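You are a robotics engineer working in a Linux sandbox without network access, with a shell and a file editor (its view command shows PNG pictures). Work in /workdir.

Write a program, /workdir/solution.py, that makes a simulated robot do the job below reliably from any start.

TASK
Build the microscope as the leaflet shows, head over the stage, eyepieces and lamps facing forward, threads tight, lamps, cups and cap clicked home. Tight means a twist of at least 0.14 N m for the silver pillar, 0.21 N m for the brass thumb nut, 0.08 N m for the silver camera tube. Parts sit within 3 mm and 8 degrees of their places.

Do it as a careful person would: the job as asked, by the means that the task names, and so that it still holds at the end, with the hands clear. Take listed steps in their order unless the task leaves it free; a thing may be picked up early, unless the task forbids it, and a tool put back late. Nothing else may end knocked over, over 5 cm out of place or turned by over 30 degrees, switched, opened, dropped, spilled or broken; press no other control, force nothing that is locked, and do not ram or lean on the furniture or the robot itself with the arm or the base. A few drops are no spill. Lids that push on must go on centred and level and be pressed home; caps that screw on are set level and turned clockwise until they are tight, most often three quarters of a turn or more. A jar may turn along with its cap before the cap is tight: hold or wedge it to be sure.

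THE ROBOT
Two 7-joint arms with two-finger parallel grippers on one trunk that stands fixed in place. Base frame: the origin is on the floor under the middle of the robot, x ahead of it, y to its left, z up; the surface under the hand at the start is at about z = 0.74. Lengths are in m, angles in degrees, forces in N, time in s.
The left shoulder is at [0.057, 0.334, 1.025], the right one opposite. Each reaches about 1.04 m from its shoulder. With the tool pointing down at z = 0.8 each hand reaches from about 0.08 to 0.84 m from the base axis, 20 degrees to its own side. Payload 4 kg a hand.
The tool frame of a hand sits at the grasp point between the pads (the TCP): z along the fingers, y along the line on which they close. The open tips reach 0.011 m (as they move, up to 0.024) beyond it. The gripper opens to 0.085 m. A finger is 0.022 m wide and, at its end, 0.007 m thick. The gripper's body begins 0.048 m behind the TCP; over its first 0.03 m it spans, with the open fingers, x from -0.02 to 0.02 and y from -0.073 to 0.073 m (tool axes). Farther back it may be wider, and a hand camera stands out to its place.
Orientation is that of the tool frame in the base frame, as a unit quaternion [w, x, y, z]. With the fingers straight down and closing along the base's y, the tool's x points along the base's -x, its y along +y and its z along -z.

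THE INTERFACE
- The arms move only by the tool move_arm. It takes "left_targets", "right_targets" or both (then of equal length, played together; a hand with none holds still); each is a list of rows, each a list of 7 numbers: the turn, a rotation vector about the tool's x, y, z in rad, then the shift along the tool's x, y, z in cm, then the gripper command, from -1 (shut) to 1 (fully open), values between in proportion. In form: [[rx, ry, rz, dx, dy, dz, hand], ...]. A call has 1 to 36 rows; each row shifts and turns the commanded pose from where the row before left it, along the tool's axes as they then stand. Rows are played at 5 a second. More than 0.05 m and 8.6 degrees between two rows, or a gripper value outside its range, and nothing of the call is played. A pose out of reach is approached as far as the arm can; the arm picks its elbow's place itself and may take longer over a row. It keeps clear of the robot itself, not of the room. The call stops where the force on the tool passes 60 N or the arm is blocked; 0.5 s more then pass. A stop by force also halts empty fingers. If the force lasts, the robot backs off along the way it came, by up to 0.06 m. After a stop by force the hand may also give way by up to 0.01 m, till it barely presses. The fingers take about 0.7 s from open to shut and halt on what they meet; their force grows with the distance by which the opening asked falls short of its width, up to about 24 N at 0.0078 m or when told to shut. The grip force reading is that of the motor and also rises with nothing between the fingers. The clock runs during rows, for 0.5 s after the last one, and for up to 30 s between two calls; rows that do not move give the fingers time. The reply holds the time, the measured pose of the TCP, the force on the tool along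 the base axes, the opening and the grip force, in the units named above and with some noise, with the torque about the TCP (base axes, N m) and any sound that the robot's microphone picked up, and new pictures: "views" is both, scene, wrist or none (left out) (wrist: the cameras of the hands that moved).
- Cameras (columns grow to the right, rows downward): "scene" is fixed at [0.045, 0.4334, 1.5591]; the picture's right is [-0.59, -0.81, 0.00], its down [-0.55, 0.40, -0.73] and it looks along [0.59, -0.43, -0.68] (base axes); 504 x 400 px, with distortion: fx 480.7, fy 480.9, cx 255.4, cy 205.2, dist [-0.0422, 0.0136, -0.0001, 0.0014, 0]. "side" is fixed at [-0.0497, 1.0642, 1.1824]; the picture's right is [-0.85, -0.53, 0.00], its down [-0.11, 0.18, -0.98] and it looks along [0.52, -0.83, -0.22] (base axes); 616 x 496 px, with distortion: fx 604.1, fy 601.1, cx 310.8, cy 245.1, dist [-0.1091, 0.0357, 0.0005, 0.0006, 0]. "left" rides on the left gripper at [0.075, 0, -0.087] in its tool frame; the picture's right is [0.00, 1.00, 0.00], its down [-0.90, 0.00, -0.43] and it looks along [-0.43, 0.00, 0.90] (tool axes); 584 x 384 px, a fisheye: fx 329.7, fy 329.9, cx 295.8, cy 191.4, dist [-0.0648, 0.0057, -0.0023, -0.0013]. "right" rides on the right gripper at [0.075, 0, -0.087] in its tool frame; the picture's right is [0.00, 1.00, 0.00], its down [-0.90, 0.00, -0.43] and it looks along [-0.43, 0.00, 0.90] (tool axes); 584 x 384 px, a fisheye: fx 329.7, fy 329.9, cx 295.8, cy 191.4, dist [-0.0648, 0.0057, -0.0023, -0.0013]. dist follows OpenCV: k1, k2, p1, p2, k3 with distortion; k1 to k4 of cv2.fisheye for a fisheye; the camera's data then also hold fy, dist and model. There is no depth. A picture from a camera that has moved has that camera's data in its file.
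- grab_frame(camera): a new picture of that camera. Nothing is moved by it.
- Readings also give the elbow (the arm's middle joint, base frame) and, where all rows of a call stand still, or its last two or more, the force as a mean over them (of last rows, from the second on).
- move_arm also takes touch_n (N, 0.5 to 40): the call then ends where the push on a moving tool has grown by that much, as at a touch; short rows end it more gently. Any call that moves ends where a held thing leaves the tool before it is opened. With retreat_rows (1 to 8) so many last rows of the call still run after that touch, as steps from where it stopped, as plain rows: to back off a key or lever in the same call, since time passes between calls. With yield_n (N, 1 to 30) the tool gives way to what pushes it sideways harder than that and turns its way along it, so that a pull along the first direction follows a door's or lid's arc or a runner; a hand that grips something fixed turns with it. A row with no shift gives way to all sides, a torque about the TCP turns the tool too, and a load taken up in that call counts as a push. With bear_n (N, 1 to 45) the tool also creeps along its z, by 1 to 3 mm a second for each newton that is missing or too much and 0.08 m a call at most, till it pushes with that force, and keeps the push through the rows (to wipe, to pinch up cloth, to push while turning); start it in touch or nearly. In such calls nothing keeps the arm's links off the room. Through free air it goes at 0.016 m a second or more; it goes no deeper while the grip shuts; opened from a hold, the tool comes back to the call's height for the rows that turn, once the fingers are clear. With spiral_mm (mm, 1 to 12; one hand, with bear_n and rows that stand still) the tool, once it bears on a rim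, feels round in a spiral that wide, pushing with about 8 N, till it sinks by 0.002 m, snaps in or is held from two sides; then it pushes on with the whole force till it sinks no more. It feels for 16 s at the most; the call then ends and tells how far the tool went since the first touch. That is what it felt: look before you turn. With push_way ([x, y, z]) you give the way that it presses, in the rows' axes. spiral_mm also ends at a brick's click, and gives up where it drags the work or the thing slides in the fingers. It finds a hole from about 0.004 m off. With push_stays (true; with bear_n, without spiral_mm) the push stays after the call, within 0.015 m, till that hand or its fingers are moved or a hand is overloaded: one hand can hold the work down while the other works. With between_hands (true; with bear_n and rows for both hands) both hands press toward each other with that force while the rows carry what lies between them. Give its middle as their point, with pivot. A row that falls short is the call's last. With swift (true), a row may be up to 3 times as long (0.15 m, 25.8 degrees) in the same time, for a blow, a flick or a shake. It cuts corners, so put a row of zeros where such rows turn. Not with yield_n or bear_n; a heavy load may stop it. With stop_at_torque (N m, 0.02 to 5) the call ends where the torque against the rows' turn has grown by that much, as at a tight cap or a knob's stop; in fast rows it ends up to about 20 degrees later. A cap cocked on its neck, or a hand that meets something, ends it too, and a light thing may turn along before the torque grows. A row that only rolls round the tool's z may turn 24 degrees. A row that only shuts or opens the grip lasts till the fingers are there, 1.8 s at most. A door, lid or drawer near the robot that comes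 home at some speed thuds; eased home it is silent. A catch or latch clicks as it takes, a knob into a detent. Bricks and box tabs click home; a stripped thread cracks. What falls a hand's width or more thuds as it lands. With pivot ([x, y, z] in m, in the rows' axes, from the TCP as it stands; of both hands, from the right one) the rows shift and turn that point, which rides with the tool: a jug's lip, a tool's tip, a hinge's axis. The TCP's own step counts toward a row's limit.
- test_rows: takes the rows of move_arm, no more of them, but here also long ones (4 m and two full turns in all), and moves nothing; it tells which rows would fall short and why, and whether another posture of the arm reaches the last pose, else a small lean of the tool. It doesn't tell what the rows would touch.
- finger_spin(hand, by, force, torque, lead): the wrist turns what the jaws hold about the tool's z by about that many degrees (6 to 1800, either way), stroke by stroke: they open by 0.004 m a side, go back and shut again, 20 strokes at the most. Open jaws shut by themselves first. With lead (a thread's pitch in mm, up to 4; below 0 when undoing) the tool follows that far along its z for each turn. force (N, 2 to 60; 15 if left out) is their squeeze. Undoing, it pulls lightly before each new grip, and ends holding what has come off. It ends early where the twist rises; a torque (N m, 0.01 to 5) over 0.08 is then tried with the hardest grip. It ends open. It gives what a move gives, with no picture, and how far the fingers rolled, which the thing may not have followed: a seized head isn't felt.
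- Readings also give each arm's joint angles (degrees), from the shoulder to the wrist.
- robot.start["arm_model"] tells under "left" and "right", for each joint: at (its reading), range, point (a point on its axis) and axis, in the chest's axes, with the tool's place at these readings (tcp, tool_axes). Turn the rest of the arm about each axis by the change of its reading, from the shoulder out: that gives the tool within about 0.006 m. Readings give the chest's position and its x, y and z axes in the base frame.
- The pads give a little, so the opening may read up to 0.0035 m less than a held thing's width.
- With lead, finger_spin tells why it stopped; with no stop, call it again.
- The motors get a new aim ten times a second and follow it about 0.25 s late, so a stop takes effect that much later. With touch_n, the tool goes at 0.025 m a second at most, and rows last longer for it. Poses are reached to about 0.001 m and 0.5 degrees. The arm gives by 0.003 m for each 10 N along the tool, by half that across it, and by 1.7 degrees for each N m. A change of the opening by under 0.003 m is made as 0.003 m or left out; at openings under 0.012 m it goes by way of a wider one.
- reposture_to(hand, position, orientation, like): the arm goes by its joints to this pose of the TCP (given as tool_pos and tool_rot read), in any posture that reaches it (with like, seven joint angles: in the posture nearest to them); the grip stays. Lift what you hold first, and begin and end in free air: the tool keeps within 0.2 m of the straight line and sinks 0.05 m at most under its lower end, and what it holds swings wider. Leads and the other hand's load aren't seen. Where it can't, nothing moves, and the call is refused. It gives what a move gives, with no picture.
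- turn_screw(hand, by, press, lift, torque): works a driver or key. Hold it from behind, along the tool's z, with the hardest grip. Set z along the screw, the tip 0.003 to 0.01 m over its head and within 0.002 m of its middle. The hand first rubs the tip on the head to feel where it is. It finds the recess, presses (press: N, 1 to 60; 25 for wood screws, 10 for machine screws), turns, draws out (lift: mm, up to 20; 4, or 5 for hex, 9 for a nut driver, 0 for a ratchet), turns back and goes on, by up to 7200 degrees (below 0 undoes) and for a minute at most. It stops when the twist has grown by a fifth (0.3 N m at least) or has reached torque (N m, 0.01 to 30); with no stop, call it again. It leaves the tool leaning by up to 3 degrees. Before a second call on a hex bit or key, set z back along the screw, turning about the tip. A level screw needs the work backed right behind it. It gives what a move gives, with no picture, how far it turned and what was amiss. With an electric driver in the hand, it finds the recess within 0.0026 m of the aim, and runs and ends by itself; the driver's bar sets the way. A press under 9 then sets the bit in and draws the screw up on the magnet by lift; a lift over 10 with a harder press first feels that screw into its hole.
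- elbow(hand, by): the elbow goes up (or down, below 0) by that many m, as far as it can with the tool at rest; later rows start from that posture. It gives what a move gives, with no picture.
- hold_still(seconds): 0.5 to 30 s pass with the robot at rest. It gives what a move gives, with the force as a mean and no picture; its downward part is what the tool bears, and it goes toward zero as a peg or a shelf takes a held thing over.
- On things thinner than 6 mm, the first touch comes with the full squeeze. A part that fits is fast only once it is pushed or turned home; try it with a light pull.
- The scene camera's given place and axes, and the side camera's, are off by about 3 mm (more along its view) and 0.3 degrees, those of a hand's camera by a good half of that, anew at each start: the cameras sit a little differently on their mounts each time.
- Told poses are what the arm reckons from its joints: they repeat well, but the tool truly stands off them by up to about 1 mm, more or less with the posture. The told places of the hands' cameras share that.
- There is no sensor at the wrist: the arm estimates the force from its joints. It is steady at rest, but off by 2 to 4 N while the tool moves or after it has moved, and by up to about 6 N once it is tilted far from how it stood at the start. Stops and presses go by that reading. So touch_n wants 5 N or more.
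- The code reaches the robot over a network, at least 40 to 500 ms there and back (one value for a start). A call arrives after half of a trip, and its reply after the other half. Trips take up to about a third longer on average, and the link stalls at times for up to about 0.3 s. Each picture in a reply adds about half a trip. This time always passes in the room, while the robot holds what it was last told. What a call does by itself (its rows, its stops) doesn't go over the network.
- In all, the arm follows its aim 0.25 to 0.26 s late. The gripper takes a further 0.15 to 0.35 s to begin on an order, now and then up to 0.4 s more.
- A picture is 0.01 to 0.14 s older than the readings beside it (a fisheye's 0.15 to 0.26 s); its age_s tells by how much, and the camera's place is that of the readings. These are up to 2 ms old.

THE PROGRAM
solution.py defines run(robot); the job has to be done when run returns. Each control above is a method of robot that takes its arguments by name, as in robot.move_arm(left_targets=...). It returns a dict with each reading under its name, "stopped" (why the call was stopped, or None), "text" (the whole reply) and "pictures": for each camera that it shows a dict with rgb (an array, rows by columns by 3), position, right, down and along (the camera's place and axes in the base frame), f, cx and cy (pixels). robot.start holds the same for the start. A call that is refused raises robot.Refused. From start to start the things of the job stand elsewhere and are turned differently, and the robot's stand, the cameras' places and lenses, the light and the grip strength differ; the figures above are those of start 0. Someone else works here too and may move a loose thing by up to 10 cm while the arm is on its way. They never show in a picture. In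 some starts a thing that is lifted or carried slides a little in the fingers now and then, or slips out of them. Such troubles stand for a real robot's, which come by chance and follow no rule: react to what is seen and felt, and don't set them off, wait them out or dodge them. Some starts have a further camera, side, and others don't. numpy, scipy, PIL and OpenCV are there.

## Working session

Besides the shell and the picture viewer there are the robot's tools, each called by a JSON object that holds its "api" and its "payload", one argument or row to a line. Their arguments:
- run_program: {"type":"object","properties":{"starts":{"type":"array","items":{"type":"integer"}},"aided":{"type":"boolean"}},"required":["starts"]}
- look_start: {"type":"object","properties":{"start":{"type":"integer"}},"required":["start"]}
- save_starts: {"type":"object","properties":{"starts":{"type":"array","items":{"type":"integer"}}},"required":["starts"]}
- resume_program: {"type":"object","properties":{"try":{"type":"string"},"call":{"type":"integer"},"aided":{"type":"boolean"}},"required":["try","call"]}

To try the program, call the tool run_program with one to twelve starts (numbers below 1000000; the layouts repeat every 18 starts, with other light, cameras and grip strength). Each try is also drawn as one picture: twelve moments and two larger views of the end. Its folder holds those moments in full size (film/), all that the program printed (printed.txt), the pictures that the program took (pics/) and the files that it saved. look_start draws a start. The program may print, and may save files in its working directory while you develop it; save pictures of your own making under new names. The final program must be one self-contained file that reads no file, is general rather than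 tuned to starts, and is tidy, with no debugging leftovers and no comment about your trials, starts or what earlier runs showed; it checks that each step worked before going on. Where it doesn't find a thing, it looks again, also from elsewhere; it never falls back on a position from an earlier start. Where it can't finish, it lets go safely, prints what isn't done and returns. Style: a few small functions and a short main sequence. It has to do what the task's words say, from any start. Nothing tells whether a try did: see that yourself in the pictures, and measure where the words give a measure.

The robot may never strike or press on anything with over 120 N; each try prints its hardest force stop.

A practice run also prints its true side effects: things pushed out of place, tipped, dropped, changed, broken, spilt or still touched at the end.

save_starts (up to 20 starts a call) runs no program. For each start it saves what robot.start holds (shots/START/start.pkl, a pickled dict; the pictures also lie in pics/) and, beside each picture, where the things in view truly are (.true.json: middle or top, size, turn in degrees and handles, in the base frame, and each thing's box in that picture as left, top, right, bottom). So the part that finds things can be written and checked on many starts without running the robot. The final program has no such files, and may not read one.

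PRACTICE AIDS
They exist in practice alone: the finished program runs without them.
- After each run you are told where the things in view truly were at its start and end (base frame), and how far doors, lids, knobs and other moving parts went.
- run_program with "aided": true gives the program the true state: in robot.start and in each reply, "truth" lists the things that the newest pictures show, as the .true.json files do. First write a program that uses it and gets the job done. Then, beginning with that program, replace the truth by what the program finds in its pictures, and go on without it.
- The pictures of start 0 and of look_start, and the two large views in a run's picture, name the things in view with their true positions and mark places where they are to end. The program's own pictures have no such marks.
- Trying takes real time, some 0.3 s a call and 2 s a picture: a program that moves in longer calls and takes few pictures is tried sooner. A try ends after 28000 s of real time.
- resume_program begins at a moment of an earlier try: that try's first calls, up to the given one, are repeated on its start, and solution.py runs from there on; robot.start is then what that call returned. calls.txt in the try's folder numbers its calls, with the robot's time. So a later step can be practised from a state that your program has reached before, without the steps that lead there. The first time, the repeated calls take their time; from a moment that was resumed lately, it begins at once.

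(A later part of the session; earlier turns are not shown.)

{"api": "run_program", "payload": {
  "starts": [0,1,2,3,5,6,7,8,10,12,14,16],
  "aided": true
}}

```text
start 0: the program ran to its end; ended at 1246 s after 569 calls; force stops 0; side effects: none; picture: runs/030_start0/film.png
truly, at the start (base frame, m): microscope base middle [0.501, -0.031, 0.761], turned 93.0 degrees; black stage plate middle [0.65, -0.223, 0.759], turned -71.0 degrees; stage clip middle [0.716, -0.184, 0.768], turned -71.0 degrees; stage clip middle [0.732, -0.232, 0.768], turned -71.0 degrees; blue spacer sleeve middle [0.744, 0.355, 0.787], turned 81.0 degrees; red thrust ring middle [0.674, -0.294, 0.758], turned -71.0 degrees; focus arm middle [0.608, 0.17, 0.765], turned 76.0 degrees; steel washer middle [0.696, -0.36, 0.757], turned -71.0 degrees; microscope head middle [0.588, 0.334, 0.818], turned 48.0 degrees; green eyepiece camera middle [0.5, -0.282, 0.766], turned 91.0 degrees; eyepiece middle [0.734, -0.087, 0.765], turned 110.0 degrees; eyepiece middle [0.542, -0.188, 0.765], turned 4.0 degrees; spot lamp middle [0.76, -0.285, 0.805], turned -71.0 degrees; spot lamp middle [0.78, -0.342, 0.805], turned -71.0 degrees; silver pillar middle [0.704, 0.032, 0.837], turned -125.0 degrees; brass thumb nut middle [0.565, -0.395, 0.747], turned 177.0 degrees
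truly, at the end (base frame, m): microscope base middle [0.5, -0.031, 0.761], turned 93.0 degrees; black stage plate middle [0.65, -0.223, 0.759], turned -71.0 degrees; stage clip middle [0.716, -0.184, 0.768], turned -71.0 degrees; stage clip middle [0.732, -0.232, 0.768], turned -71.0 degrees; blue spacer sleeve middle [0.425, -0.035, 0.818], turned 23.0 degrees; red thrust ring middle [0.426, -0.034, 0.867], turned 76.0 degrees; focus arm middle [0.484, -0.01, 0.893], turned 113.0 degrees; steel washer middle [0.696, -0.36, 0.757], turned -71.0 degrees; microscope head middle [0.539, 0.013, 0.916], turned 112.0 degrees; green eyepiece camera middle [0.482, -0.179, 0.766], turned 91.0 degrees; eyepiece middle [0.734, -0.087, 0.765], turned 110.0 degrees; eyepiece middle [0.542, -0.188, 0.765], turned 4.0 degrees; spot lamp middle [0.76, -0.285, 0.805], turned -71.0 degrees; spot lamp middle [0.78, -0.342, 0.805], turned -71.0 degrees; silver pillar middle [0.426, -0.034, 0.859], turned 134.0 degrees; brass thumb nut middle [0.565, -0.395, 0.747], turned 177.0 degrees
Stopped: test over. Not done: fitting the plate, fitting the clip, fitting the clip, fitting the pillar, fitting the lamp, fitting the lamp, fitting the sleeve, fitting the ring, fitting the focus arm, fitting the washer, fitting the nut, fitting the cap, fitting the head, fitting the tube, fitting the camera, fitting the eyepiece, fitting the eyepiece, fitting the cup, fitting the cup, the last check.

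start 1: the program ran to its end; ended at 1650 s after 622 calls; force stops 0; side effects: none; picture: runs/030_start1/film.png
truly, at the start (base frame, m): microscope base middle [0.633, -0.082, 0.761], turned -88.0 degrees; black stage plate middle [0.652, -0.241, 0.759], turned -95.0 degrees; stage clip middle [0.728, -0.233, 0.768], turned -95.0 degrees; stage clip middle [0.724, -0.282, 0.768], turned -95.0 degrees; blue spacer sleeve middle [0.65, 0.203, 0.787], turned 1.0 degrees; red thrust ring middle [0.646, -0.316, 0.758], turned -95.0 degrees; focus arm middle [0.538, 0.099, 0.765], turned -105.0 degrees; steel washer middle [0.64, -0.385, 0.757], turned -95.0 degrees; microscope head middle [0.712, 0.324, 0.818], turned -105.0 degrees; green eyepiece camera middle [0.481, -0.286, 0.766], turned 138.0 degrees; eyepiece middle [0.557, -0.458, 0.765], turned -97.0 degrees; eyepiece middle [0.466, -0.137, 0.765], turned -163.0 degrees; spot lamp middle [0.728, -0.343, 0.805], turned -95.0 degrees; spot lamp middle [0.723, -0.403, 0.805], turned -95.0 degrees; silver pillar middle [0.738, 0.073, 0.837], turned -71.0 degrees; brass thumb nut middle [0.454, -0.193, 0.747], turned -75.0 degrees
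truly, at the end (base frame, m): microscope base middle [0.579, -0.085, 0.761], turned -89.0 degrees; black stage plate middle [0.652, -0.241, 0.759], turned -95.0 degrees; stage clip middle [0.728, -0.233, 0.768], turned -95.0 degrees; stage clip middle [0.724, -0.282, 0.768], turned -95.0 degrees; blue spacer sleeve middle [0.653, -0.082, 0.817], turned -12.0 degrees; red thrust ring middle [0.654, -0.083, 0.867], turned -118.0 degrees; focus arm middle [0.594, -0.105, 0.893], turned -69.0 degrees; steel washer middle [0.64, -0.385, 0.757], turned -95.0 degrees; microscope head middle [0.538, -0.127, 0.917], turned -69.0 degrees; green eyepiece camera middle [0.481, -0.286, 0.766], turned 138.0 degrees; eyepiece middle [0.557, -0.458, 0.765], turned -97.0 degrees; eyepiece middle [0.359, -0.1, 0.765], turned 152.0 degrees; spot lamp middle [0.728, -0.343, 0.805], turned -95.0 degrees; spot lamp middle [0.723, -0.403, 0.805], turned -95.0 degrees; silver pillar middle [0.654, -0.083, 0.859], turned -85.0 degrees; brass thumb nut middle [0.522, 0.22, 0.747], turned 0.0 degrees
Stopped: test over. Not done: fitting the plate, fitting the clip, fitting the clip, fitting the pillar, fitting the lamp, fitting the lamp, fitting the sleeve, fitting the ring, fitting the focus arm, fitting the washer, fitting the nut, fitting the cap, fitting the head, fitting the tube, fitting the camera, fitting the eyepiece, fitting the eyepiece, fitting the cup, fitting the cup, the last check.

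start 2: the program ran to its end; ended at 970 s after 408 calls; force stops 0; side effects: none; picture: runs/030_start2/film.png
truly, at the start (base frame, m): microscope base middle [0.606, 0.093, 0.761], turned -89.0 degrees; black stage plate middle [0.642, -0.125, 0.759], turned -78.0 degrees; stage clip middle [0.713, -0.094, 0.768], turned -78.0 degrees; stage clip middle [0.723, -0.143, 0.768], turned -78.0 degrees; blue spacer sleeve middle [0.791, 0.332, 0.787], turned 92.0 degrees; red thrust ring middle [0.658, -0.198, 0.758], turned -78.0 degrees; focus arm middle [0.597, 0.242, 0.765], turned -86.0 degrees; steel washer middle [0.673, -0.266, 0.757], turned -78.0 degrees; microscope head middle [0.627, 0.383, 0.818], turned -80.0 degrees; green eyepiece camera middle [0.455, -0.212, 0.766], turned -12.0 degrees; eyepiece middle [0.796, 0.072, 0.765], turned 19.0 degrees; eyepiece middle [0.831, -0.234, 0.765], turned 114.0 degrees; spot lamp middle [0.745, -0.2, 0.805], turned -78.0 degrees; spot lamp middle [0.758, -0.258, 0.805], turned -78.0 degrees; silver pillar middle [0.779, 0.21, 0.837], turned -79.0 degrees; brass thumb nut middle [0.525, -0.049, 0.747], turned 158.0 degrees
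truly, at the end (base frame, m): microscope base middle [0.544, 0.091, 0.761], turned -87.0 degrees; black stage plate middle [0.642, -0.125, 0.759], turned -78.0 degrees; stage clip middle [0.713, -0.094, 0.768], turned -78.0 degrees; stage clip middle [0.723, -0.143, 0.768], turned -78.0 degrees; blue spacer sleeve middle [0.618, 0.095, 0.817], turned -55.0 degrees; red thrust ring middle [0.618, 0.095, 0.867], turned -100.0 degrees; focus arm middle [0.56, 0.07, 0.893], turned -67.0 degrees; steel washer middle [0.673, -0.266, 0.757], turned -78.0 degrees; microscope head middle [0.505, 0.045, 0.916], turned -53.0 degrees; green eyepiece camera middle [0.455, -0.212, 0.766], turned -12.0 degrees; eyepiece middle [0.796, 0.072, 0.765], turned 19.0 degrees; eyepiece middle [0.831, -0.234, 0.765], turned 114.0 degrees; spot lamp middle [0.745, -0.2, 0.805], turned -78.0 degrees; spot lamp middle [0.758, -0.258, 0.805], turned -78.0 degrees; silver pillar middle [0.618, 0.095, 0.859], turned -135.0 degrees; brass thumb nut middle [0.525, -0.049, 0.747], turned 158.0 degrees
Stopped: test over. Not done: fitting the plate, fitting the clip, fitting the clip, fitting the pillar, fitting the lamp, fitting the lamp, fitting the sleeve, fitting the ring, fitting the focus arm, fitting the washer, fitting the nut, fitting the cap, fitting the head, fitting the tube, fitting the camera, fitting the eyepiece, fitting the eyepiece, fitting the cup, fitting the cup, the last check.

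start 3: the program ran to its end; ended at 1963 s after 837 calls; force stops 0; side effects: none; picture: runs/030_start3/film.png
truly, at the start (base frame, m): microscope base middle [0.608, 0.005, 0.761], turned -94.0 degrees; black stage plate middle [0.666, -0.176, 0.759], turned -90.0 degrees; stage clip middle [0.741, -0.161, 0.768], turned -90.0 degrees; stage clip middle [0.741, -0.211, 0.768], turned -90.0 degrees; blue spacer sleeve middle [0.87, 0.197, 0.787], turned -118.0 degrees; red thrust ring middle [0.666, -0.251, 0.758], turned -90.0 degrees; focus arm middle [0.57, 0.198, 0.765], turned -89.0 degrees; steel washer middle [0.666, -0.321, 0.757], turned -90.0 degrees; microscope head middle [0.465, 0.313, 0.818], turned -114.0 degrees; green eyepiece camera middle [0.454, -0.406, 0.766], turned -113.0 degrees; eyepiece middle [0.585, -0.507, 0.765], turned -40.0 degrees; eyepiece middle [0.496, -0.28, 0.765], turned -111.0 degrees; spot lamp middle [0.751, -0.271, 0.805], turned -90.0 degrees; spot lamp middle [0.751, -0.331, 0.805], turned -90.0 degrees; silver pillar middle [0.731, 0.182, 0.837], turned -74.0 degrees; brass thumb nut middle [0.761, -0.477, 0.747], turned -7.0 degrees
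truly, at the end (base frame, m): microscope base middle [0.548, 0.004, 0.761], turned -95.0 degrees; black stage plate middle [0.666, -0.176, 0.759], turned -90.0 degrees; stage clip middle [0.741, -0.161, 0.768], turned -90.0 degrees; stage clip middle [0.741, -0.211, 0.768], turned -90.0 degrees; blue spacer sleeve middle [0.623, -0.003, 0.817], turned -169.0 degrees; red thrust ring middle [0.623, -0.003, 0.867], turned -145.0 degrees; focus arm middle [0.596, -0.061, 0.893], turned -25.0 degrees; steel washer middle [0.666, -0.321, 0.757], turned -90.0 degrees; microscope head middle [0.495, -0.036, 0.841], turned -77.0 degrees; green eyepiece camera middle [0.454, -0.406, 0.766], turned -113.0 degrees; eyepiece middle [0.585, -0.507, 0.765], turned -40.0 degrees; eyepiece middle [0.496, -0.28, 0.765], turned -111.0 degrees; spot lamp middle [0.751, -0.271, 0.805], turned -90.0 degrees; spot lamp middle [0.751, -0.331, 0.805], turned -90.0 degrees; silver pillar middle [0.623, -0.003, 0.859], turned -94.0 degrees; brass thumb nut middle [0.761, -0.477, 0.747], turned -7.0 degrees
Stopped: test over. Not done: fitting the plate, fitting the clip, fitting the clip, fitting the pillar, fitting the lamp, fitting the lamp, fitting the sleeve, fitting the ring, fitting the focus arm, fitting the washer, fitting the nut, fitting the cap, fitting the head, fitting the tube, fitting the camera, fitting the eyepiece, fitting the eyepiece, fitting the cup, fitting the cup, the last check.

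start 5: the program ran to its end; ended at 1188 s after 496 calls; force stops 0; side effects: none; picture: runs/030_start5/film.png
truly, at the start (base frame, m): microscope base middle [0.598, 0.088, 0.761], turned -84.0 degrees; black stage plate middle [0.66, -0.069, 0.759], turned -91.0 degrees; stage clip middle [0.735, -0.056, 0.768], turned -91.0 degrees; stage clip middle [0.734, -0.106, 0.768], turned -91.0 degrees; blue spacer sleeve middle [0.784, 0.332, 0.787], turned 82.0 degrees; red thrust ring middle [0.658, -0.144, 0.758], turned -91.0 degrees; focus arm middle [0.626, 0.25, 0.765], turned -97.0 degrees; steel washer middle [0.656, -0.214, 0.757], turned -91.0 degrees; microscope head middle [0.444, 0.285, 0.818], turned 117.0 degrees; green eyepiece camera middle [0.397, -0.246, 0.766], turned -112.0 degrees; eyepiece middle [0.547, -0.227, 0.765], turned -8.0 degrees; eyepiece middle [0.356, 0.017, 0.765], turned -149.0 degrees; spot lamp middle [0.742, -0.166, 0.805], turned -91.0 degrees; spot lamp middle [0.741, -0.226, 0.805], turned -91.0 degrees; silver pillar middle [0.784, 0.23, 0.837], turned -95.0 degrees; brass thumb nut middle [0.614, -0.315, 0.747], turned 84.0 degrees
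truly, at the end (base frame, m): microscope base middle [0.556, 0.086, 0.761], turned -82.0 degrees; black stage plate middle [0.66, -0.069, 0.759], turned -91.0 degrees; stage clip middle [0.735, -0.056, 0.768], turned -91.0 degrees; stage clip middle [0.734, -0.106, 0.768], turned -91.0 degrees; blue spacer sleeve middle [0.631, 0.096, 0.817], turned 13.0 degrees; red thrust ring middle [0.631, 0.097, 0.867], turned -69.0 degrees; focus arm middle [0.578, 0.061, 0.893], turned -56.0 degrees; steel washer middle [0.656, -0.214, 0.757], turned -91.0 degrees; microscope head middle [0.528, 0.028, 0.916], turned -57.0 degrees; green eyepiece camera middle [0.397, -0.246, 0.766], turned -112.0 degrees; eyepiece middle [0.547, -0.227, 0.765], turned -8.0 degrees; eyepiece middle [0.356, 0.017, 0.765], turned -149.0 degrees; spot lamp middle [0.742, -0.166, 0.805], turned -91.0 degrees; spot lamp middle [0.741, -0.226, 0.805], turned -91.0 degrees; silver pillar middle [0.631, 0.096, 0.859], turned -146.0 degrees; brass thumb nut middle [0.614, -0.315, 0.747], turned 84.0 degrees
Stopped: test over. Not done: fitting the plate, fitting the clip, fitting the clip, fitting the pillar, fitting the lamp, fitting the lamp, fitting the sleeve, fitting the ring, fitting the focus arm, fitting the washer, fitting the nut, fitting the cap, fitting the head, fitting the tube, fitting the camera, fitting the eyepiece, fitting the eyepiece, fitting the cup, fitting the cup, the last check.

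start 6: the program ran to its end; ended at 1161 s after 505 calls; force stops 0; side effects: none; picture: runs/030_start6/film.png
truly, at the start (base frame, m): microscope base middle [0.567, -0.135, 0.761], turned 92.0 degrees; black stage plate middle [0.653, -0.287, 0.759], turned -90.0 degrees; stage clip middle [0.728, -0.271, 0.768], turned -90.0 degrees; stage clip middle [0.729, -0.321, 0.768], turned -90.0 degrees; blue spacer sleeve middle [0.429, 0.108, 0.787], turned -137.0 degrees; red thrust ring middle [0.654, -0.362, 0.758], turned -90.0 degrees; focus arm middle [0.577, 0.021, 0.765], turned -96.0 degrees; steel washer middle [0.654, -0.432, 0.757], turned -90.0 degrees; microscope head middle [0.643, 0.167, 0.818], turned -157.0 degrees; green eyepiece camera middle [0.74, -0.529, 0.766], turned -39.0 degrees; eyepiece middle [0.416, -0.288, 0.765], turned 59.0 degrees; eyepiece middle [0.464, -0.356, 0.765], turned -146.0 degrees; spot lamp middle [0.739, -0.381, 0.805], turned -90.0 degrees; spot lamp middle [0.739, -0.441, 0.805], turned -90.0 degrees; silver pillar middle [0.738, -0.041, 0.837], turned -84.0 degrees; brass thumb nut middle [0.8, -0.134, 0.747], turned -179.0 degrees
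truly, at the end (base frame, m): microscope base middle [0.552, -0.136, 0.761], turned 92.0 degrees; black stage plate middle [0.653, -0.287, 0.759], turned -90.0 degrees; stage clip middle [0.728, -0.271, 0.768], turned -90.0 degrees; stage clip middle [0.729, -0.321, 0.768], turned -90.0 degrees; blue spacer sleeve middle [0.477, -0.138, 0.817], turned -106.0 degrees; red thrust ring middle [0.477, -0.139, 0.867], turned 47.0 degrees; focus arm middle [0.535, -0.114, 0.893], turned 113.0 degrees; steel washer middle [0.654, -0.432, 0.757], turned -90.0 degrees; microscope head middle [0.59, -0.091, 0.917], turned 113.0 degrees; green eyepiece camera middle [0.74, -0.529, 0.766], turned -39.0 degrees; eyepiece middle [0.416, -0.288, 0.765], turned 59.0 degrees; eyepiece middle [0.464, -0.356, 0.765], turned -146.0 degrees; spot lamp middle [0.739, -0.381, 0.805], turned -90.0 degrees; spot lamp middle [0.739, -0.441, 0.805], turned -90.0 degrees; silver pillar middle [0.477, -0.139, 0.859], turned 9.0 degrees; brass thumb nut middle [0.8, -0.134, 0.747], turned -179.0 degrees
Stopped: test over. Not done: fitting the plate, fitting the clip, fitting the clip, fitting the pillar, fitting the lamp, fitting the lamp, fitting the sleeve, fitting the ring, fitting the focus arm, fitting the washer, fitting the nut, fitting the cap, fitting the head, fitting the tube, fitting the camera, fitting the eyepiece, fitting the eyepiece, fitting the cup, fitting the cup, the last check.

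start 7: the program ran to its end; ended at 1560 s after 680 calls; force stops 0; side effects: none; picture: runs/030_start7/film.png
truly, at the start (base frame, m): microscope base middle [0.635, -0.13, 0.761], turned -92.0 degrees; black stage plate middle [0.666, -0.295, 0.759], turned -84.0 degrees; stage clip middle [0.739, -0.272, 0.768], turned -84.0 degrees; stage clip middle [0.745, -0.322, 0.768], turned -84.0 degrees; blue spacer sleeve middle [0.697, 0.149, 0.787], turned 5.0 degrees; red thrust ring middle [0.674, -0.37, 0.758], turned -84.0 degrees; focus arm middle [0.562, 0.032, 0.765], turned -90.0 degrees; steel washer middle [0.682, -0.439, 0.757], turned -84.0 degrees; microscope head middle [0.563, 0.167, 0.818], turned 104.0 degrees; green eyepiece camera middle [0.528, -0.411, 0.766], turned -99.0 degrees; eyepiece middle [0.519, -0.257, 0.765], turned -167.0 degrees; eyepiece middle [0.368, -0.451, 0.765], turned 151.0 degrees; spot lamp middle [0.761, -0.38, 0.805], turned -84.0 degrees; spot lamp middle [0.768, -0.44, 0.805], turned -84.0 degrees; silver pillar middle [0.784, 0.073, 0.837], turned -82.0 degrees; brass thumb nut middle [0.791, -0.101, 0.747], turned 3.0 degrees
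truly, at the end (base frame, m): microscope base middle [0.605, -0.131, 0.761], turned -93.0 degrees; black stage plate middle [0.666, -0.295, 0.759], turned -84.0 degrees; stage clip middle [0.384, -0.256, 0.745], turned -11.0 degrees; stage clip middle [0.593, -0.15, 0.766], turned -92.0 degrees; blue spacer sleeve middle [0.697, 0.149, 0.787], turned 5.0 degrees; red thrust ring middle [0.674, -0.37, 0.758], turned -84.0 degrees; focus arm middle [0.562, 0.032, 0.765], turned -90.0 degrees; steel washer middle [0.682, -0.439, 0.757], turned -84.0 degrees; microscope head middle [0.563, 0.167, 0.818], turned 104.0 degrees; green eyepiece camera middle [0.528, -0.411, 0.766], turned -99.0 degrees; eyepiece middle [0.519, -0.257, 0.765], turned -167.0 degrees; eyepiece middle [0.368, -0.451, 0.765], turned 151.0 degrees; spot lamp middle [0.761, -0.38, 0.805], turned -84.0 degrees; spot lamp middle [0.768, -0.44, 0.805], turned -84.0 degrees; silver pillar middle [0.784, 0.073, 0.837], turned -82.0 degrees; brass thumb nut middle [0.791, -0.101, 0.747], turned 3.0 degrees
Stopped: test over. Not done: fitting the plate, fitting the clip, fitting the clip, fitting the pillar, fitting the lamp, fitting the lamp, fitting the sleeve, fitting the ring, fitting the focus arm, fitting the washer, fitting the nut, fitting the cap, fitting the head, fitting the tube, fitting the camera, fitting the eyepiece, fitting the eyepiece, fitting the cup, fitting the cup, the last check.

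start 8: the program ran to its end; ended at 2817 s after 1034 calls; force stops 0; side effects: none; picture: runs/030_start8/film.png
truly, at the start (base frame, m): microscope base middle [0.555, -0.113, 0.761], turned -81.0 degrees; black stage plate middle [0.663, -0.29, 0.759], turned -90.0 degrees; stage clip middle [0.738, -0.275, 0.768], turned -90.0 degrees; stage clip middle [0.738, -0.325, 0.768], turned -90.0 degrees; blue spacer sleeve middle [0.715, 0.283, 0.787], turned -164.0 degrees; red thrust ring middle [0.663, -0.365, 0.758], turned -90.0 degrees; focus arm middle [0.642, 0.055, 0.765], turned 89.0 degrees; steel washer middle [0.663, -0.435, 0.757], turned -90.0 degrees; microscope head middle [0.531, 0.172, 0.818], turned 70.0 degrees; green eyepiece camera middle [0.563, -0.45, 0.766], turned -161.0 degrees; eyepiece middle [0.655, -0.523, 0.765], turned 155.0 degrees; eyepiece middle [0.813, -0.346, 0.765], turned -10.0 degrees; spot lamp middle [0.748, -0.385, 0.805], turned -90.0 degrees; spot lamp middle [0.748, -0.445, 0.805], turned -90.0 degrees; silver pillar middle [0.787, 0.063, 0.837], turned -82.0 degrees; brass thumb nut middle [0.761, -0.152, 0.747], turned 49.0 degrees
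truly, at the end (base frame, m): microscope base middle [0.555, -0.113, 0.761], turned -81.0 degrees; black stage plate middle [0.663, -0.29, 0.759], turned -90.0 degrees; stage clip middle [0.541, -0.094, 0.766], turned -81.0 degrees; stage clip middle [0.42, -0.304, 0.745], turned -64.0 degrees; blue spacer sleeve middle [0.715, 0.283, 0.787], turned -164.0 degrees; red thrust ring middle [0.663, -0.365, 0.758], turned -90.0 degrees; focus arm middle [0.642, 0.055, 0.765], turned 89.0 degrees; steel washer middle [0.663, -0.435, 0.757], turned -90.0 degrees; microscope head middle [0.531, 0.172, 0.818], turned 70.0 degrees; green eyepiece camera middle [0.563, -0.45, 0.766], turned -161.0 degrees; eyepiece middle [0.655, -0.523, 0.765], turned 155.0 degrees; eyepiece middle [0.813, -0.346, 0.765], turned -10.0 degrees; spot lamp middle [0.748, -0.385, 0.805], turned -90.0 degrees; spot lamp middle [0.748, -0.445, 0.805], turned -90.0 degrees; silver pillar middle [0.787, 0.063, 0.837], turned -82.0 degrees; brass thumb nut middle [0.761, -0.152, 0.747], turned 49.0 degrees
Stopped: test over. Not done: fitting the plate, fitting the clip, fitting the clip, fitting the pillar, fitting the lamp, fitting the lamp, fitting the sleeve, fitting the ring, fitting the focus arm, fitting the washer, fitting the nut, fitting the cap, fitting the head, fitting the tube, fitting the camera, fitting the eyepiece, fitting the eyepiece, fitting the cup, fitting the cup, the last check.

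start 10: the program ran to its end; ended at 2592 s after 1058 calls; force stops 0; side effects: none; picture: runs/030_start10/film.png
truly, at the start (base frame, m): microscope base middle [0.611, 0.042, 0.761], turned -87.0 degrees; black stage plate middle [0.607, -0.152, 0.759], turned -90.0 degrees; stage clip middle [0.682, -0.137, 0.768], turned -90.0 degrees; stage clip middle [0.682, -0.187, 0.768], turned -90.0 degrees; blue spacer sleeve middle [0.788, 0.115, 0.787], turned 71.0 degrees; red thrust ring middle [0.607, -0.227, 0.758], turned -90.0 degrees; focus arm middle [0.598, 0.224, 0.765], turned -91.0 degrees; steel washer middle [0.607, -0.297, 0.757], turned -90.0 degrees; microscope head middle [0.425, 0.252, 0.818], turned 173.0 degrees; green eyepiece camera middle [0.647, -0.409, 0.766], turned 21.0 degrees; eyepiece middle [0.889, -0.279, 0.765], turned 20.0 degrees; eyepiece middle [0.764, -0.39, 0.765], turned -171.0 degrees; spot lamp middle [0.692, -0.247, 0.805], turned -90.0 degrees; spot lamp middle [0.692, -0.307, 0.805], turned -90.0 degrees; silver pillar middle [0.741, 0.186, 0.837], turned -87.0 degrees; brass thumb nut middle [0.786, -0.053, 0.747], turned -38.0 degrees
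truly, at the end (base frame, m): microscope base middle [0.567, 0.039, 0.761], turned -86.0 degrees; black stage plate middle [0.607, -0.152, 0.759], turned -90.0 degrees; stage clip middle [0.422, -0.292, 0.745], turned 111.0 degrees; stage clip middle [0.682, -0.187, 0.768], turned -90.0 degrees; blue spacer sleeve middle [0.788, 0.115, 0.787], turned 71.0 degrees; red thrust ring middle [0.607, -0.227, 0.758], turned -90.0 degrees; focus arm middle [0.598, 0.224, 0.765], turned -91.0 degrees; steel washer middle [0.607, -0.297, 0.757], turned -90.0 degrees; microscope head middle [0.425, 0.252, 0.818], turned 173.0 degrees; green eyepiece camera middle [0.647, -0.409, 0.766], turned 21.0 degrees; eyepiece middle [0.889, -0.279, 0.765], turned 20.0 degrees; eyepiece middle [0.764, -0.39, 0.765], turned -171.0 degrees; spot lamp middle [0.692, -0.247, 0.805], turned -90.0 degrees; spot lamp middle [0.692, -0.307, 0.805], turned -90.0 degrees; silver pillar middle [0.741, 0.186, 0.837], turned -87.0 degrees; brass thumb nut middle [0.439, -0.13, 0.756], turned 49.0 degrees
Stopped: test over. Not done: fitting the plate, fitting the clip, fitting the clip, fitting the pillar, fitting the lamp, fitting the lamp, fitting the sleeve, fitting the ring, fitting the focus arm, fitting the washer, fitting the nut, fitting the cap, fitting the head, fitting the tube, fitting the camera, fitting the eyepiece, fitting the eyepiece, fitting the cup, fitting the cup, the last check.

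start 12: the program ran to its end; ended at 3271 s after 1221 calls; force stops 0; side effects: none; picture: runs/030_start12/film.png
truly, at the start (base frame, m): microscope base middle [0.592, -0.094, 0.761], turned -87.0 degrees; black stage plate middle [0.658, -0.252, 0.759], turned -90.0 degrees; stage clip middle [0.734, -0.237, 0.768], turned -90.0 degrees; stage clip middle [0.734, -0.287, 0.768], turned -90.0 degrees; blue spacer sleeve middle [0.703, 0.176, 0.787], turned -121.0 degrees; red thrust ring middle [0.658, -0.327, 0.758], turned -90.0 degrees; focus arm middle [0.61, 0.055, 0.765], turned -90.0 degrees; steel washer middle [0.658, -0.397, 0.757], turned -90.0 degrees; microscope head middle [0.828, 0.128, 0.818], turned 8.0 degrees; green eyepiece camera middle [0.835, -0.501, 0.766], turned -112.0 degrees; eyepiece middle [0.678, -0.492, 0.765], turned -110.0 degrees; eyepiece middle [0.573, -0.587, 0.765], turned -142.0 degrees; spot lamp middle [0.743, -0.347, 0.805], turned -90.0 degrees; spot lamp middle [0.743, -0.407, 0.805], turned -90.0 degrees; silver pillar middle [0.772, 0.0, 0.837], turned -100.0 degrees; brass thumb nut middle [0.469, -0.248, 0.747], turned 134.0 degrees
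truly, at the end (base frame, m): microscope base middle [0.557, -0.086, 0.761], turned -86.0 degrees; black stage plate middle [0.658, -0.252, 0.759], turned -90.0 degrees; stage clip middle [0.734, -0.237, 0.768], turned -90.0 degrees; stage clip middle [0.734, -0.287, 0.768], turned -90.0 degrees; blue spacer sleeve middle [0.703, 0.176, 0.787], turned -121.0 degrees; red thrust ring middle [0.658, -0.327, 0.758], turned -90.0 degrees; focus arm middle [0.61, 0.055, 0.765], turned -90.0 degrees; steel washer middle [0.658, -0.397, 0.757], turned -90.0 degrees; microscope head middle [0.828, 0.128, 0.818], turned 8.0 degrees; green eyepiece camera middle [0.835, -0.501, 0.766], turned -112.0 degrees; eyepiece middle [0.678, -0.492, 0.765], turned -110.0 degrees; eyepiece middle [0.573, -0.587, 0.765], turned -142.0 degrees; spot lamp middle [0.743, -0.347, 0.805], turned -90.0 degrees; spot lamp middle [0.743, -0.407, 0.805], turned -90.0 degrees; silver pillar middle [0.772, 0.0, 0.837], turned -100.0 degrees; brass thumb nut middle [0.469, -0.248, 0.747], turned 134.0 degrees
Stopped: test over. Not done: fitting the plate, fitting the clip, fitting the clip, fitting the pillar, fitting the lamp, fitting the lamp, fitting the sleeve, fitting the ring, fitting the focus arm, fitting the washer, fitting the nut, fitting the cap, fitting the head, fitting the tube, fitting the camera, fitting the eyepiece, fitting the eyepiece, fitting the cup, fitting the cup, the last check.

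start 14: the simulator could not run this start; take another

start 16: the program ran to its end; ended at 1461 s after 579 calls; force stops 0; side effects: none; picture: runs/030_start16/film.png
truly, at the start (base frame, m): microscope base middle [0.603, 0.042, 0.761], turned -88.0 degrees; black stage plate middle [0.667, -0.122, 0.759], turned -89.0 degrees; stage clip middle [0.742, -0.105, 0.768], turned -89.0 degrees; stage clip middle [0.743, -0.155, 0.768], turned -89.0 degrees; blue spacer sleeve middle [0.789, -0.022, 0.787], turned 112.0 degrees; red thrust ring middle [0.669, -0.197, 0.758], turned -89.0 degrees; focus arm middle [0.641, 0.253, 0.765], turned -93.0 degrees; steel washer middle [0.67, -0.267, 0.757], turned -89.0 degrees; microscope head middle [0.46, 0.319, 0.818], turned 135.0 degrees; green eyepiece camera middle [0.574, -0.192, 0.766], turned -125.0 degrees; eyepiece middle [0.568, -0.34, 0.765], turned -61.0 degrees; eyepiece middle [0.527, -0.427, 0.765], turned 112.0 degrees; spot lamp middle [0.754, -0.215, 0.805], turned -89.0 degrees; spot lamp middle [0.755, -0.275, 0.805], turned -89.0 degrees; silver pillar middle [0.781, 0.188, 0.837], turned -91.0 degrees; brass thumb nut middle [0.431, -0.101, 0.747], turned 49.0 degrees
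truly, at the end (base frame, m): microscope base middle [0.564, 0.041, 0.761], turned -87.0 degrees; black stage plate middle [0.667, -0.122, 0.759], turned -89.0 degrees; stage clip middle [0.742, -0.105, 0.768], turned -89.0 degrees; stage clip middle [0.743, -0.155, 0.768], turned -89.0 degrees; blue spacer sleeve middle [0.789, -0.022, 0.787], turned 112.0 degrees; red thrust ring middle [0.669, -0.197, 0.758], turned -89.0 degrees; focus arm middle [0.641, 0.253, 0.765], turned -93.0 degrees; steel washer middle [0.67, -0.267, 0.757], turned -89.0 degrees; microscope head middle [0.46, 0.319, 0.818], turned 135.0 degrees; green eyepiece camera middle [0.502, -0.197, 0.762], turned -49.0 degrees; eyepiece middle [0.568, -0.34, 0.765], turned -61.0 degrees; eyepiece middle [0.341, 0.085, 0.754], turned 130.0 degrees; spot lamp middle [0.754, -0.215, 0.805], turned -89.0 degrees; spot lamp middle [0.755, -0.275, 0.805], turned -89.0 degrees; silver pillar middle [0.781, 0.188, 0.837], turned -91.0 degrees; brass thumb nut middle [0.431, -0.101, 0.747], turned 49.0 degrees
Stopped: test over. Not done: fitting the plate, fitting the clip, fitting the clip, fitting the pillar, fitting the lamp, fitting the lamp, fitting the sleeve, fitting the ring, fitting the focus arm, fitting the washer, fitting the nut, fitting the cap, fitting the head, fitting the tube, fitting the camera, fitting the eyepiece, fitting the eyepiece, fitting the cup, fitting the cup, the last check.
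```

```bash
cd /workdir; ls -l --time-style=+%H:%M runs/030_*/log.txt | awk '{print $6,$7}'; for s in 0 1 2 3 5 6 7 8 10 12 16; do echo "$s $(grep -o '(wall.*' runs/030_start$s/log.txt | tail -1) $(tail -3 runs/030_start$s/log.txt | head -1 | cut -c1-10)"; done; ls runs/030_start14 2>&1 | head
```

```text
22:49 runs/030_start0/log.txt
23:00 runs/030_start1/log.txt
23:51 runs/030_start10/log.txt
02:14 runs/030_start12/log.txt
22:59 runs/030_start14/log.txt
00:04 runs/030_start16/log.txt
22:41 runs/030_start2/log.txt
23:19 runs/030_start3/log.txt
22:55 runs/030_start5/log.txt
22:50 runs/030_start6/log.txt
23:22 runs/030_start7/log.txt
00:02 runs/030_start8/log.txt
0 (wall 2011 cpu 240)     raise 
1 (wall 2694 cpu 351)     raise 
2 (wall 1358 cpu 138) 
3 (wall 4001 cpu 695) <run_path>
5 (wall 2304 cpu 300)     raise 
6 (wall 1812 cpu 231)     raise 
7 (wall 3808 cpu 796) 
8 (wall 6409 cpu 1745) 
10 (wall 5693 cpu 1506) <run_path>
12 (wall 449 cpu 70)     raise 
16 (wall 5923 cpu 2219)     raise 
log.txt
looks.pkl
pics
printed.txt
solution.py
```

```bash
cd /workdir && for s in 7 8 10 12 16 3; do echo "== $s"; grep -E 'DROP|harness to|LOST|RESCUE|TROUBLE|   to \[|found\[|set aside' runs/030_start$s/log.txt | sed 's/  */ /g; s/\[ /[/' | cut -c1-100 | head -42; done
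```

```text
== 7
142 DROP clip:lay
166 harness to [360. -180. 760.] tilt 90
271 found[26] clip 0.66 [348. -188. 745.] tilt 84 (0.35 137/255 -0.04)
306 harness to [440. 220. 792.] tilt 140
384 found[35] clip 0.73 [457. 187. 745.] tilt 84 (0.47 135/259 -0.04)
429 harness to [400. -220. 792.] tilt 140
534 found[44] clip 0.64 [386. -242. 753.] tilt 23 (0.24 159/268 -0.00)
645 found[51] clip 0.44 [373. -237. 745.] tilt 84 (0.25 90/238 -0.04)
676 found[54] clip 0.35 [534. -437. 762.] tilt 147 (0.20 74/171 -0.09)
782 found[68] clip 0.85 [851. 642. 753.] tilt 23 (0.35 137/162 -0.00)
782 TROUBLE no hand can harness move
804 TROUBLE harness has no way
812 TROUBLE harness has no way
820 TROUBLE harness has no way
829 TROUBLE harness has no way
837 TROUBLE harness has no way
845 TROUBLE harness has no way
853 TROUBLE harness has no way
853 LOST clip:lay harness has no way
862 DROP clip:lay
883 harness to [400. -180. 760.] tilt 90
974 found[77] clip 0.62 [389. -250. 763.] tilt 157 (0.26 175/253 -0.10)
974 DROP done clip:lay [389. -250. 763.] 157
992 set aside clip
1100 found[85] clip 0.82 [388. -250. 763.] tilt 157 (0.27 171/250 0.10)
1146 TROUBLE the fingers did not close on the clip as they should
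1227 found[93] clip 0.67 [411. -172. 745.] tilt 84 (0.39 128/255 -0.04)
1289 RESCUE ok clip:lay
1289 DROP cap:lay
1321 harness to [440. 220. 760.] tilt 90
1396 TROUBLE the fingers did not close on the cap as they should
1446 found[110] cap 1.00 [456. 240. 756.] tilt 180 (0.72 222/380 -0.10)
1446 DROP done cap:lay [456. 240. 756.] 180
1458 set aside cap
1508 to [400. -180. 748.] tilt 90
1538 RESCUE ok cap:lay
== 8
127 DROP clip:lay
156 harness to [440. -300. 760.] tilt 90
229 found[24] clip 0.70 [451. -290. 763.] tilt 157 (0.32 190/265 -0.10)
229 DROP done clip:lay [451. -290. 763.] 157
246 set aside clip
339 found[31] clip 0.81 [452. -285. 763.] tilt 157 (0.30 155/253 0.10)
389 TROUBLE the fingers did not close on the clip as they should
462 found[39] clip 0.62 [444. -293. 763.] tilt 157 (0.31 173/296 -0.10)
462 set aside clip
561 found[46] clip 0.79 [444. -292. 763.] tilt 157 (0.31 158/294 0.10)
611 TROUBLE the fingers did not close on the clip as they should
682 found[54] clip 0.67 [444. -292. 763.] tilt 157 (0.31 158/294 0.10)
682 set aside clip
775 found[61] clip 0.67 [432. -295. 745.] tilt 84 (0.37 128/260 -0.04)
811 to [440. -300. 753.] tilt 23
894 RESCUE ok clip:lay
894 DROP clip:lay
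926 harness to [440. -300. 760.] tilt 90
1011 found[77] clip 0.62 [466. -304. 763.] tilt 157 (0.27 185/289 -0.10)
1011 DROP done clip:lay [466. -304. 763.] 157
1032 set aside clip
1129 found[84] clip 0.79 [465. -302. 763.] tilt 157 (0.26 175/284 0.10)
1177 TROUBLE the fingers did not close on the clip as they should
1249 found[92] clip 0.69 [464. -301. 763.] tilt 157 (0.27 181/291 0.10)
1249 set aside clip
1343 found[99] clip 0.81 [453. -308. 745.] tilt 84 (0.41 175/258 -0.04)
1378 to [440. -300. 753.] tilt 23
1438 TROUBLE the fingers did not close on the clip as they should
1528 found[110] clip 0.40 [425. -305. 763.] tilt 157 (0.17 125/267 -0.10)
1641 found[125] clip 0.69 [580. 564. 763.] tilt 157 (0.32 213/283 -0.10)
1641 set aside clip
1739 found[132] clip 0.92 [580. 567. 763.] tilt 157 (0.28 202/253 0.10)
1784 TROUBLE the left hand met something on its way to the clip
1858 found[140] clip 0.76 [581. 568. 763.] tilt 157 (0.26 201/257 0.10)
1858 set aside clip
1952 found[147] clip 0.78 [580. 569. 763.] tilt 157 (0.26 198/258 0.10)
1998 TROUBLE the left hand met something on its way to the clip
2067 found[155] clip 0.82 [600. 724. 753.] tilt 23 (0.34 194/281 -0.00)
2067 set aside clip
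2154 found[162] clip 0.92 [600. 723. 753.] tilt 23 (0.35 186/267 0.10)
2183 TROUBLE the fingers did not close on the clip as they should
2267 found[170] clip 0.79 [599. 723. 753.] tilt 23 (0.34 184/265 0.10)
== 10
107 set aside cup
140 to [520. 380. 740.] tilt 0
180 DROP nut:lay
214 harness to [480. -140. 756.] tilt 90
284 harness to [360. 140. 754.] tilt 180
302 DROP done nut:lay [359. 141. 754.] 180
310 set aside nut
351 to [440. -140. 756.] tilt 90
374 RESCUE ok nut:lay
374 DROP cup:lay
427 harness to [480. -220. 756.] tilt 75
492 harness to [480. -220. 756.] tilt 180
523 DROP done cup:lay [480. -221. 756.] 180
532 set aside cup
577 to [480. -180. 756.] tilt 75
611 RESCUE ok cup:lay
611 DROP clip:lay
663 harness to [440. -300. 760.] tilt 90
735 found[48] clip 0.81 [435. -299. 745.] tilt 84 (0.43 167/250 -0.04)
809 found[55] clip 0.80 [435. -299. 745.] tilt 84 (0.43 161/255 -0.04)
835 harness to [480. -300. 792.] tilt 140
905 found[64] clip 0.58 [481. -317. 751.] tilt 16 (0.29 162/271 -0.13)
975 found[71] clip 0.57 [477. -310. 743.] tilt 76 (0.32 166/259 -0.16)
1017 harness to [480. -300. 792.] tilt 140
1091 found[80] clip 0.75 [461. -352. 745.] tilt 84 (0.40 171/270 -0.04)
1122 harness to [480. -300. 792.] tilt 140
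1192 found[89] clip 0.68 [466. -355. 747.] tilt 80 (0.37 198/279 -0.13)
1192 DROP done clip:lay [466. -355. 745.] 84
1211 set aside clip
1272 found[96] clip 0.80 [462. -354. 745.] tilt 84 (0.43 173/258 -0.04)
1302 to [400. -300. 753.] tilt 23
1390 found[105] clip 0.67 [398. -294. 753.] tilt 23 (0.26 118/264 0.10)
1418 TROUBLE the fingers did not close on the clip as they should
1488 found[113] clip 0.67 [402. -293. 753.] tilt 23 (0.32 149/255 0.10)
1517 TROUBLE the fingers did not close on the clip as they should
1588 found[121] clip 0.62 [411. -291. 762.] tilt 147 (0.27 195/308 -0.09)
1588 set aside clip
1683 found[128] clip 0.80 [411. -290. 762.] tilt 147 (0.26 200/321 0.10)
1728 TROUBLE the fingers did not close on the clip as they should
1802 found[136] clip 0.62 [405. -289. 762.] tilt 147 (0.28 162/320 0.10)
1802 set aside clip
1846 TROUBLE the fingers did not close on the clip as they should
== 12
147 TROUBLE the right hand met something on its way to the base
193 found[23] base 0.95 [557. -87. 740.] tilt 0 (0.80 -7055/21941 -0.06)
193 DROP cap:lay
229 harness to [480. 220. 760.] tilt 90
304 found[32] cap 1.20 [471. 267. 748.] tilt 90 (0.79 306/460 -0.05)
335 harness to [480. 220. 759.] tilt 180
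369 DROP done cap:lay [481. 222. 759.] 180
379 set aside cap
430 to [480. 140. 756.] tilt 180
440 set aside cap
486 to [480. 140. 756.] tilt 180
496 set aside cap
544 to [480. 140. 756.] tilt 180
554 set aside cap
602 to [480. 140. 756.] tilt 180
612 set aside cap
660 to [480. 140. 756.] tilt 180
670 set aside cap
718 to [480. 140. 756.] tilt 180
728 TROUBLE no rescue
741 set aside cap
790 to [480. 140. 756.] tilt 180
800 set aside cap
848 to [480. 140. 756.] tilt 180
858 set aside cap
906 to [480. 140. 756.] tilt 180
916 set aside cap
964 to [480. 140. 756.] tilt 180
974 set aside cap
1021 to [480. 140. 756.] tilt 180
1031 set aside cap
1079 to [480. 140. 756.] tilt 180
1089 TROUBLE no rescue
1102 set aside cap
1151 to [480. 140. 756.] tilt 180
1161 set aside cap
1209 to [480. 140. 756.] tilt 180
1219 set aside cap
1265 to [480. 140. 756.] tilt 180
1275 set aside cap
1323 to [480. 140. 756.] tilt 180
1333 set aside cap
== 16
131 set aside cap
173 to [480. 180. 740.] tilt 0
216 DROP camera:lay
248 harness to [400. 180. 762.] tilt 90
336 found[30] camera 1.03 [401. 169. 762.] tilt 90 (0.47 1381/2124 0.10)
391 harness to [520. -220. 762.] tilt 90
472 harness to [360. 220. 792.] tilt 180
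500 DROP done camera:lay [360. 221. 792.] 180
510 set aside camera
563 to [480. -260. 792.] tilt 180
583 set aside camera
632 to [480. -260. 792.] tilt 180
643 set aside camera
692 to [480. -260. 792.] tilt 180
702 set aside camera
752 to [480. -260. 792.] tilt 180
762 set aside camera
812 to [480. -260. 792.] tilt 180
822 set aside camera
869 to [480. -260. 792.] tilt 180
880 TROUBLE no rescue
893 set aside camera
952 to [520. -180. 762.] tilt 90
972 RESCUE ok camera:lay
972 DROP cap:lay
1020 harness to [440. -300. 760.] tilt 90
1088 found[66] cap 1.04 [437. -280. 756.] tilt 180 (0.76 229/393 -0.10)
1088 DROP done cap:lay [437. -280. 756.] 180
1100 set aside cap
1155 to [400. 180. 748.] tilt 90
1190 RESCUE ok cap:lay
1190 DROP eyepiece:lay
1244 harness to [520. 180. 754.] tilt 89
1333 harness to [400. -260. 790.] tilt 180
1350 DROP done eyepiece:lay [401. -260. 790.] 180
1356 set aside eyepiece
1415 to [360. 100. 754.] tilt 89
1437 RESCUE ok eyepiece:lay
== 3
467 DROP focus_arm:topple
499 harness to [560. 180. 784.] tilt 68
579 found[42] focus arm 0.65 [565. 159. 740.] tilt 0 (0.51 1179/6050 -0.00)
579 DROP done focus_arm:topple [565. 159. 740.] 0
658 RESCUE ok focus_arm:topple
658 DROP head:topple
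690 harness to [520. 220. 771.] tilt 51
768 found[55] head 0.76 [525. 221. 771.] tilt 90 (0.60 4099/9281 -0.15)
768 DROP done head:topple [525. 221. 771.] 90
837 TROUBLE a part slipped out of the left hand
906 found[62] head 0.69 [598. 101. 772.] tilt 90 (0.56 3704/9185 -0.15)
977 TROUBLE a part slipped out of the left hand
1046 found[70] head 0.66 [555. 262. 764.] tilt 80 (0.47 2709/8503 -0.04)
1046 set aside head
1102 to [360. -220. 740.] tilt 0
1274 found[83] head 0.41 [559. -149. 764.] tilt 80 (0.48 1693/8293 -0.21)
1412 TROUBLE the head is not on its seat
1454 set aside head
1497 to [440. 220. 740.] tilt 0
1656 found[111] head 0.70 [503. -34. 763.] tilt 4 (0.40 3453/6058 -0.11)
1656 TROUBLE the head is not on its seat
1694 set aside head
1775 found[118] head 0.91 [504. -34. 763.] tilt 4 (0.41 3523/6235 0.10)
1811 TROUBLE the right arm was held up: stopped in row 5 (right hand): the arm was blocked (hand on 
1824 set aside head
1857 to [480. 260. 763.] tilt 75
1857 TROUBLE the left arm finds no free way
1889 set aside head
1916 to [400. 300. 880.] tilt 145
1916 TROUBLE the left arm finds no free way
1945 set aside head
1945 TROUBLE no hand can take the head where it is
1945 LOST head:topple no hand can take the head where it is
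```

```bash
cd /workdir; tail -3 runs/030_start14/log.txt | cut -c1-150; cat runs/030_start14/printed.txt | tail -2 | cut -c1-200; for s in 7 8 10; do echo "== $s"; grep -E 'TRUTH.*clip|found\[.*clip|grasp w.* of (9.6|12.8)' runs/030_start$s/log.txt | sed 's/  */ /g; s/\[ /[/; s/ F .*//; s/(0.*//' | cut -c1-70 | awk '$1>700 || '$s'==8' | head -30; done; for s in 0 1 2 5 6; do echo "== $s"; grep -E 'DROP done|LOST|RESCUE|TROUBLE' runs/030_start$s/log.txt | sed 's/  */ /g; s/\[ /[/' | cut -c1-80; done
```

```text
288 DROP done eyepiece:lay [ 480. -101.  790.] 180
295 set aside eyepiece
295   plan eyepiece right cost 101.3 tilt 135 z [-0.5   0.5  -0.71] x [ 0.5  -0.5  -0.71]
== 7
775 TRUTH[67] clip loose [-360 66 -24 84 73]
775 TRUTH[67] clip loose [1 0 -1 0 0]
782 TRUTH[68] clip loose [-360 66 -24 84 73]
782 TRUTH[68] clip loose [1 0 -1 0 0]
782 found[68] clip 0.85 [851. 642. 753.] tilt 23 
868 TRUTH[69] clip loose [-360 66 -24 84 73]
868 TRUTH[69] clip loose [1 0 -1 0 0]
871 TRUTH[70] clip loose [-360 65 -24 84 73]
871 TRUTH[70] clip loose [1 -1 -1 0 0]
881 grasp w 12.9 of 12.8
900 TRUTH[71] clip loose [-14 -68 -34 -6 39]
900 TRUTH[71] clip loose [28 29 -34 -6 170]
904 TRUTH[72] clip loose [-14 -68 -34 -6 39]
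904 TRUTH[72] clip loose [28 29 -34 -6 170]
909 TRUTH[73] clip loose [-14 -68 -34 -6 39]
909 TRUTH[73] clip loose [28 29 -34 -6 170]
912 TRUTH[74] clip loose [-14 -68 -34 -6 39]
912 TRUTH[74] clip loose [28 29 -34 -6 170]
959 TRUTH[75] clip loose [-5 12 -6 -73 -13]
959 TRUTH[75] clip loose [37 109 -6 -73 118]
970 TRUTH[76] clip loose [-5 12 -6 -73 -13]
970 TRUTH[76] clip loose [37 109 -6 -73 118]
974 TRUTH[77] clip loose [-5 12 -6 -73 -13]
974 TRUTH[77] clip loose [37 109 -6 -73 118]
974 found[77] clip 0.62 [389. -250. 763.] tilt 157 
1028 TRUTH[78] clip loose [-4 12 -6 -73 -14]
1028 TRUTH[78] clip loose [38 109 -6 -73 117]
1031 TRUTH[79] clip loose [-5 13 -6 -73 -14]
1031 TRUTH[79] clip loose [37 110 -6 -73 117]
1038 TRUTH[80] clip loose [-5 13 -6 -73 -13]
== 8
154 grasp w 12.9 of 12.8
172 TRUTH[18] clip loose [-3 19 -34 -6 -17]
220 TRUTH[22] clip loose [-1 1 0 0 -18]
229 found[24] clip 0.70 [451. -290. 763.] tilt 157 
281 TRUTH[25] clip loose [-7 -1 -6 -73 -25]
285 TRUTH[26] clip loose [-9 -6 -6 -73 -25]
339 found[31] clip 0.81 [452. -285. 763.] tilt 157 
389 grasp w 0.0 of 9.6
407 TRUTH[34] clip loose [-13 -6 -6 -73 -27]
452 TRUTH[37] clip loose [-8 -8 -6 -73 -27]
462 found[39] clip 0.62 [444. -293. 763.] tilt 157 
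499 TRUTH[40] clip loose [-6 1 -6 -73 -24]
561 found[46] clip 0.79 [444. -292. 763.] tilt 157 
611 grasp w 0.0 of 9.6
628 TRUTH[49] clip loose [-6 1 -6 -73 -29]
682 found[54] clip 0.67 [444. -292. 763.] tilt 157 
718 TRUTH[55] clip loose [-6 -1 -6 -73 -25]
775 found[61] clip 0.67 [432. -295. 745.] tilt 84 
796 TRUTH[62] clip loose [-1 0 0 0 -18]
809 grasp w 12.9 of 12.8
834 TRUTH[64] clip loose [-1 1 0 0 -1]
855 grasp w 12.9 of 12.8
924 grasp w 12.2 of 12.8
949 TRUTH[71] clip loose [26 -12 -34 -6 7]
1002 TRUTH[75] clip loose [-2 3 -7 -63 21]
1011 found[77] clip 0.62 [466. -304. 763.] tilt 157 
1068 TRUTH[78] clip loose [-10 1 -6 -73 29]
1129 found[84] clip 0.79 [465. -302. 763.] tilt 157 
1177 grasp w 0.0 of 9.6
1195 TRUTH[87] clip loose [-7 -4 -6 -73 28]
== 10
727 TRUTH[46] clip loose [-4 3 -7 -63 -27]
735 found[48] clip 0.81 [435. -299. 745.] tilt 84 
752 TRUTH[49] clip loose [-32 24 0 0 162]
801 TRUTH[53] clip loose [-3 3 -7 -63 -19]
809 found[55] clip 0.80 [435. -299. 745.] tilt 84 
822 TRUTH[56] clip loose [0 0 0 0 -18]
833 grasp w 12.7 of 12.8
846 TRUTH[58] clip loose [-7 -17 -44 -56 25]
897 TRUTH[62] clip loose [11 7 -4 61 20]
905 found[64] clip 0.58 [481. -317. 751.] tilt 16 
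920 TRUTH[65] clip loose [-11 -7 0 0 68]
968 TRUTH[69] clip loose [1 2 0 0 18]
975 found[71] clip 0.57 [477. -310. 743.] tilt 76 
1005 TRUTH[72] clip loose [-4 3 -2 8 20]
1015 grasp w 13.3 of 12.8
1034 TRUTH[74] clip loose [-27 -67 -44 -56 -42]
1083 TRUTH[78] clip loose [0 0 0 0 19]
1091 found[80] clip 0.75 [461. -352. 745.] tilt 84 
1120 grasp w 12.7 of 12.8
1133 TRUTH[83] clip loose [-52 -41 -44 -56 136]
1140 TRUTH[84] clip loose [-51 -45 -44 -56 135]
1185 TRUTH[87] clip loose [2 0 0 0 -19]
1192 found[89] clip 0.68 [466. -355. 747.] tilt 80 
1218 TRUTH[90] clip loose [-38 21 0 0 159]
1264 TRUTH[94] clip loose [-3 3 -7 -63 -21]
1272 found[96] clip 0.80 [462. -354. 745.] tilt 84 
1289 TRUTH[97] clip loose [1 0 0 0 -19]
1300 grasp w 12.7 of 12.8
1325 TRUTH[99] clip loose [2 7 -4 61 17]
1376 TRUTH[103] clip loose [-1 2 -4 61 15]
== 0
560 DROP done focus_arm:flip [439. -379. 791.] 178
585 TROUBLE a part slipped out of the right hand
871 RESCUE ok focus_arm:flip
971 DROP done head:topple [467. 221. 763.] 75
1030 TROUBLE a part slipped out of the left hand
1227 RESCUE ok head:topple
== 1
755 DROP done focus_arm:flip [399. 181. 791.] 178
946 TROUBLE the focus arm does not go home
1041 RESCUE ok focus_arm:flip
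1171 DROP done head:topple [432. 207. 771.] 90
1325 TROUBLE a part slipped out of the right hand
1628 RESCUE ok head:topple
== 2
602 DROP done focus_arm:flip [400. -140. 791.] 178
732 RESCUE ok focus_arm:flip
829 DROP done head:topple [546. 317. 771.] 90
941 RESCUE ok head:topple
== 5
647 DROP done focus_arm:topple [347. 231. 740.] 0
758 RESCUE ok focus_arm:topple
949 DROP done head:topple [390. 317. 771.] 90
1097 TROUBLE the head is not on its seat
1172 RESCUE ok head:topple
== 6
379 TROUBLE the base is not where it was
677 DROP done focus_arm:topple [473. 216. 740.] 0
748 RESCUE ok focus_arm:topple
845 DROP done head:topple [513. 225. 770.] 89
1143 RESCUE ok head:topple
```

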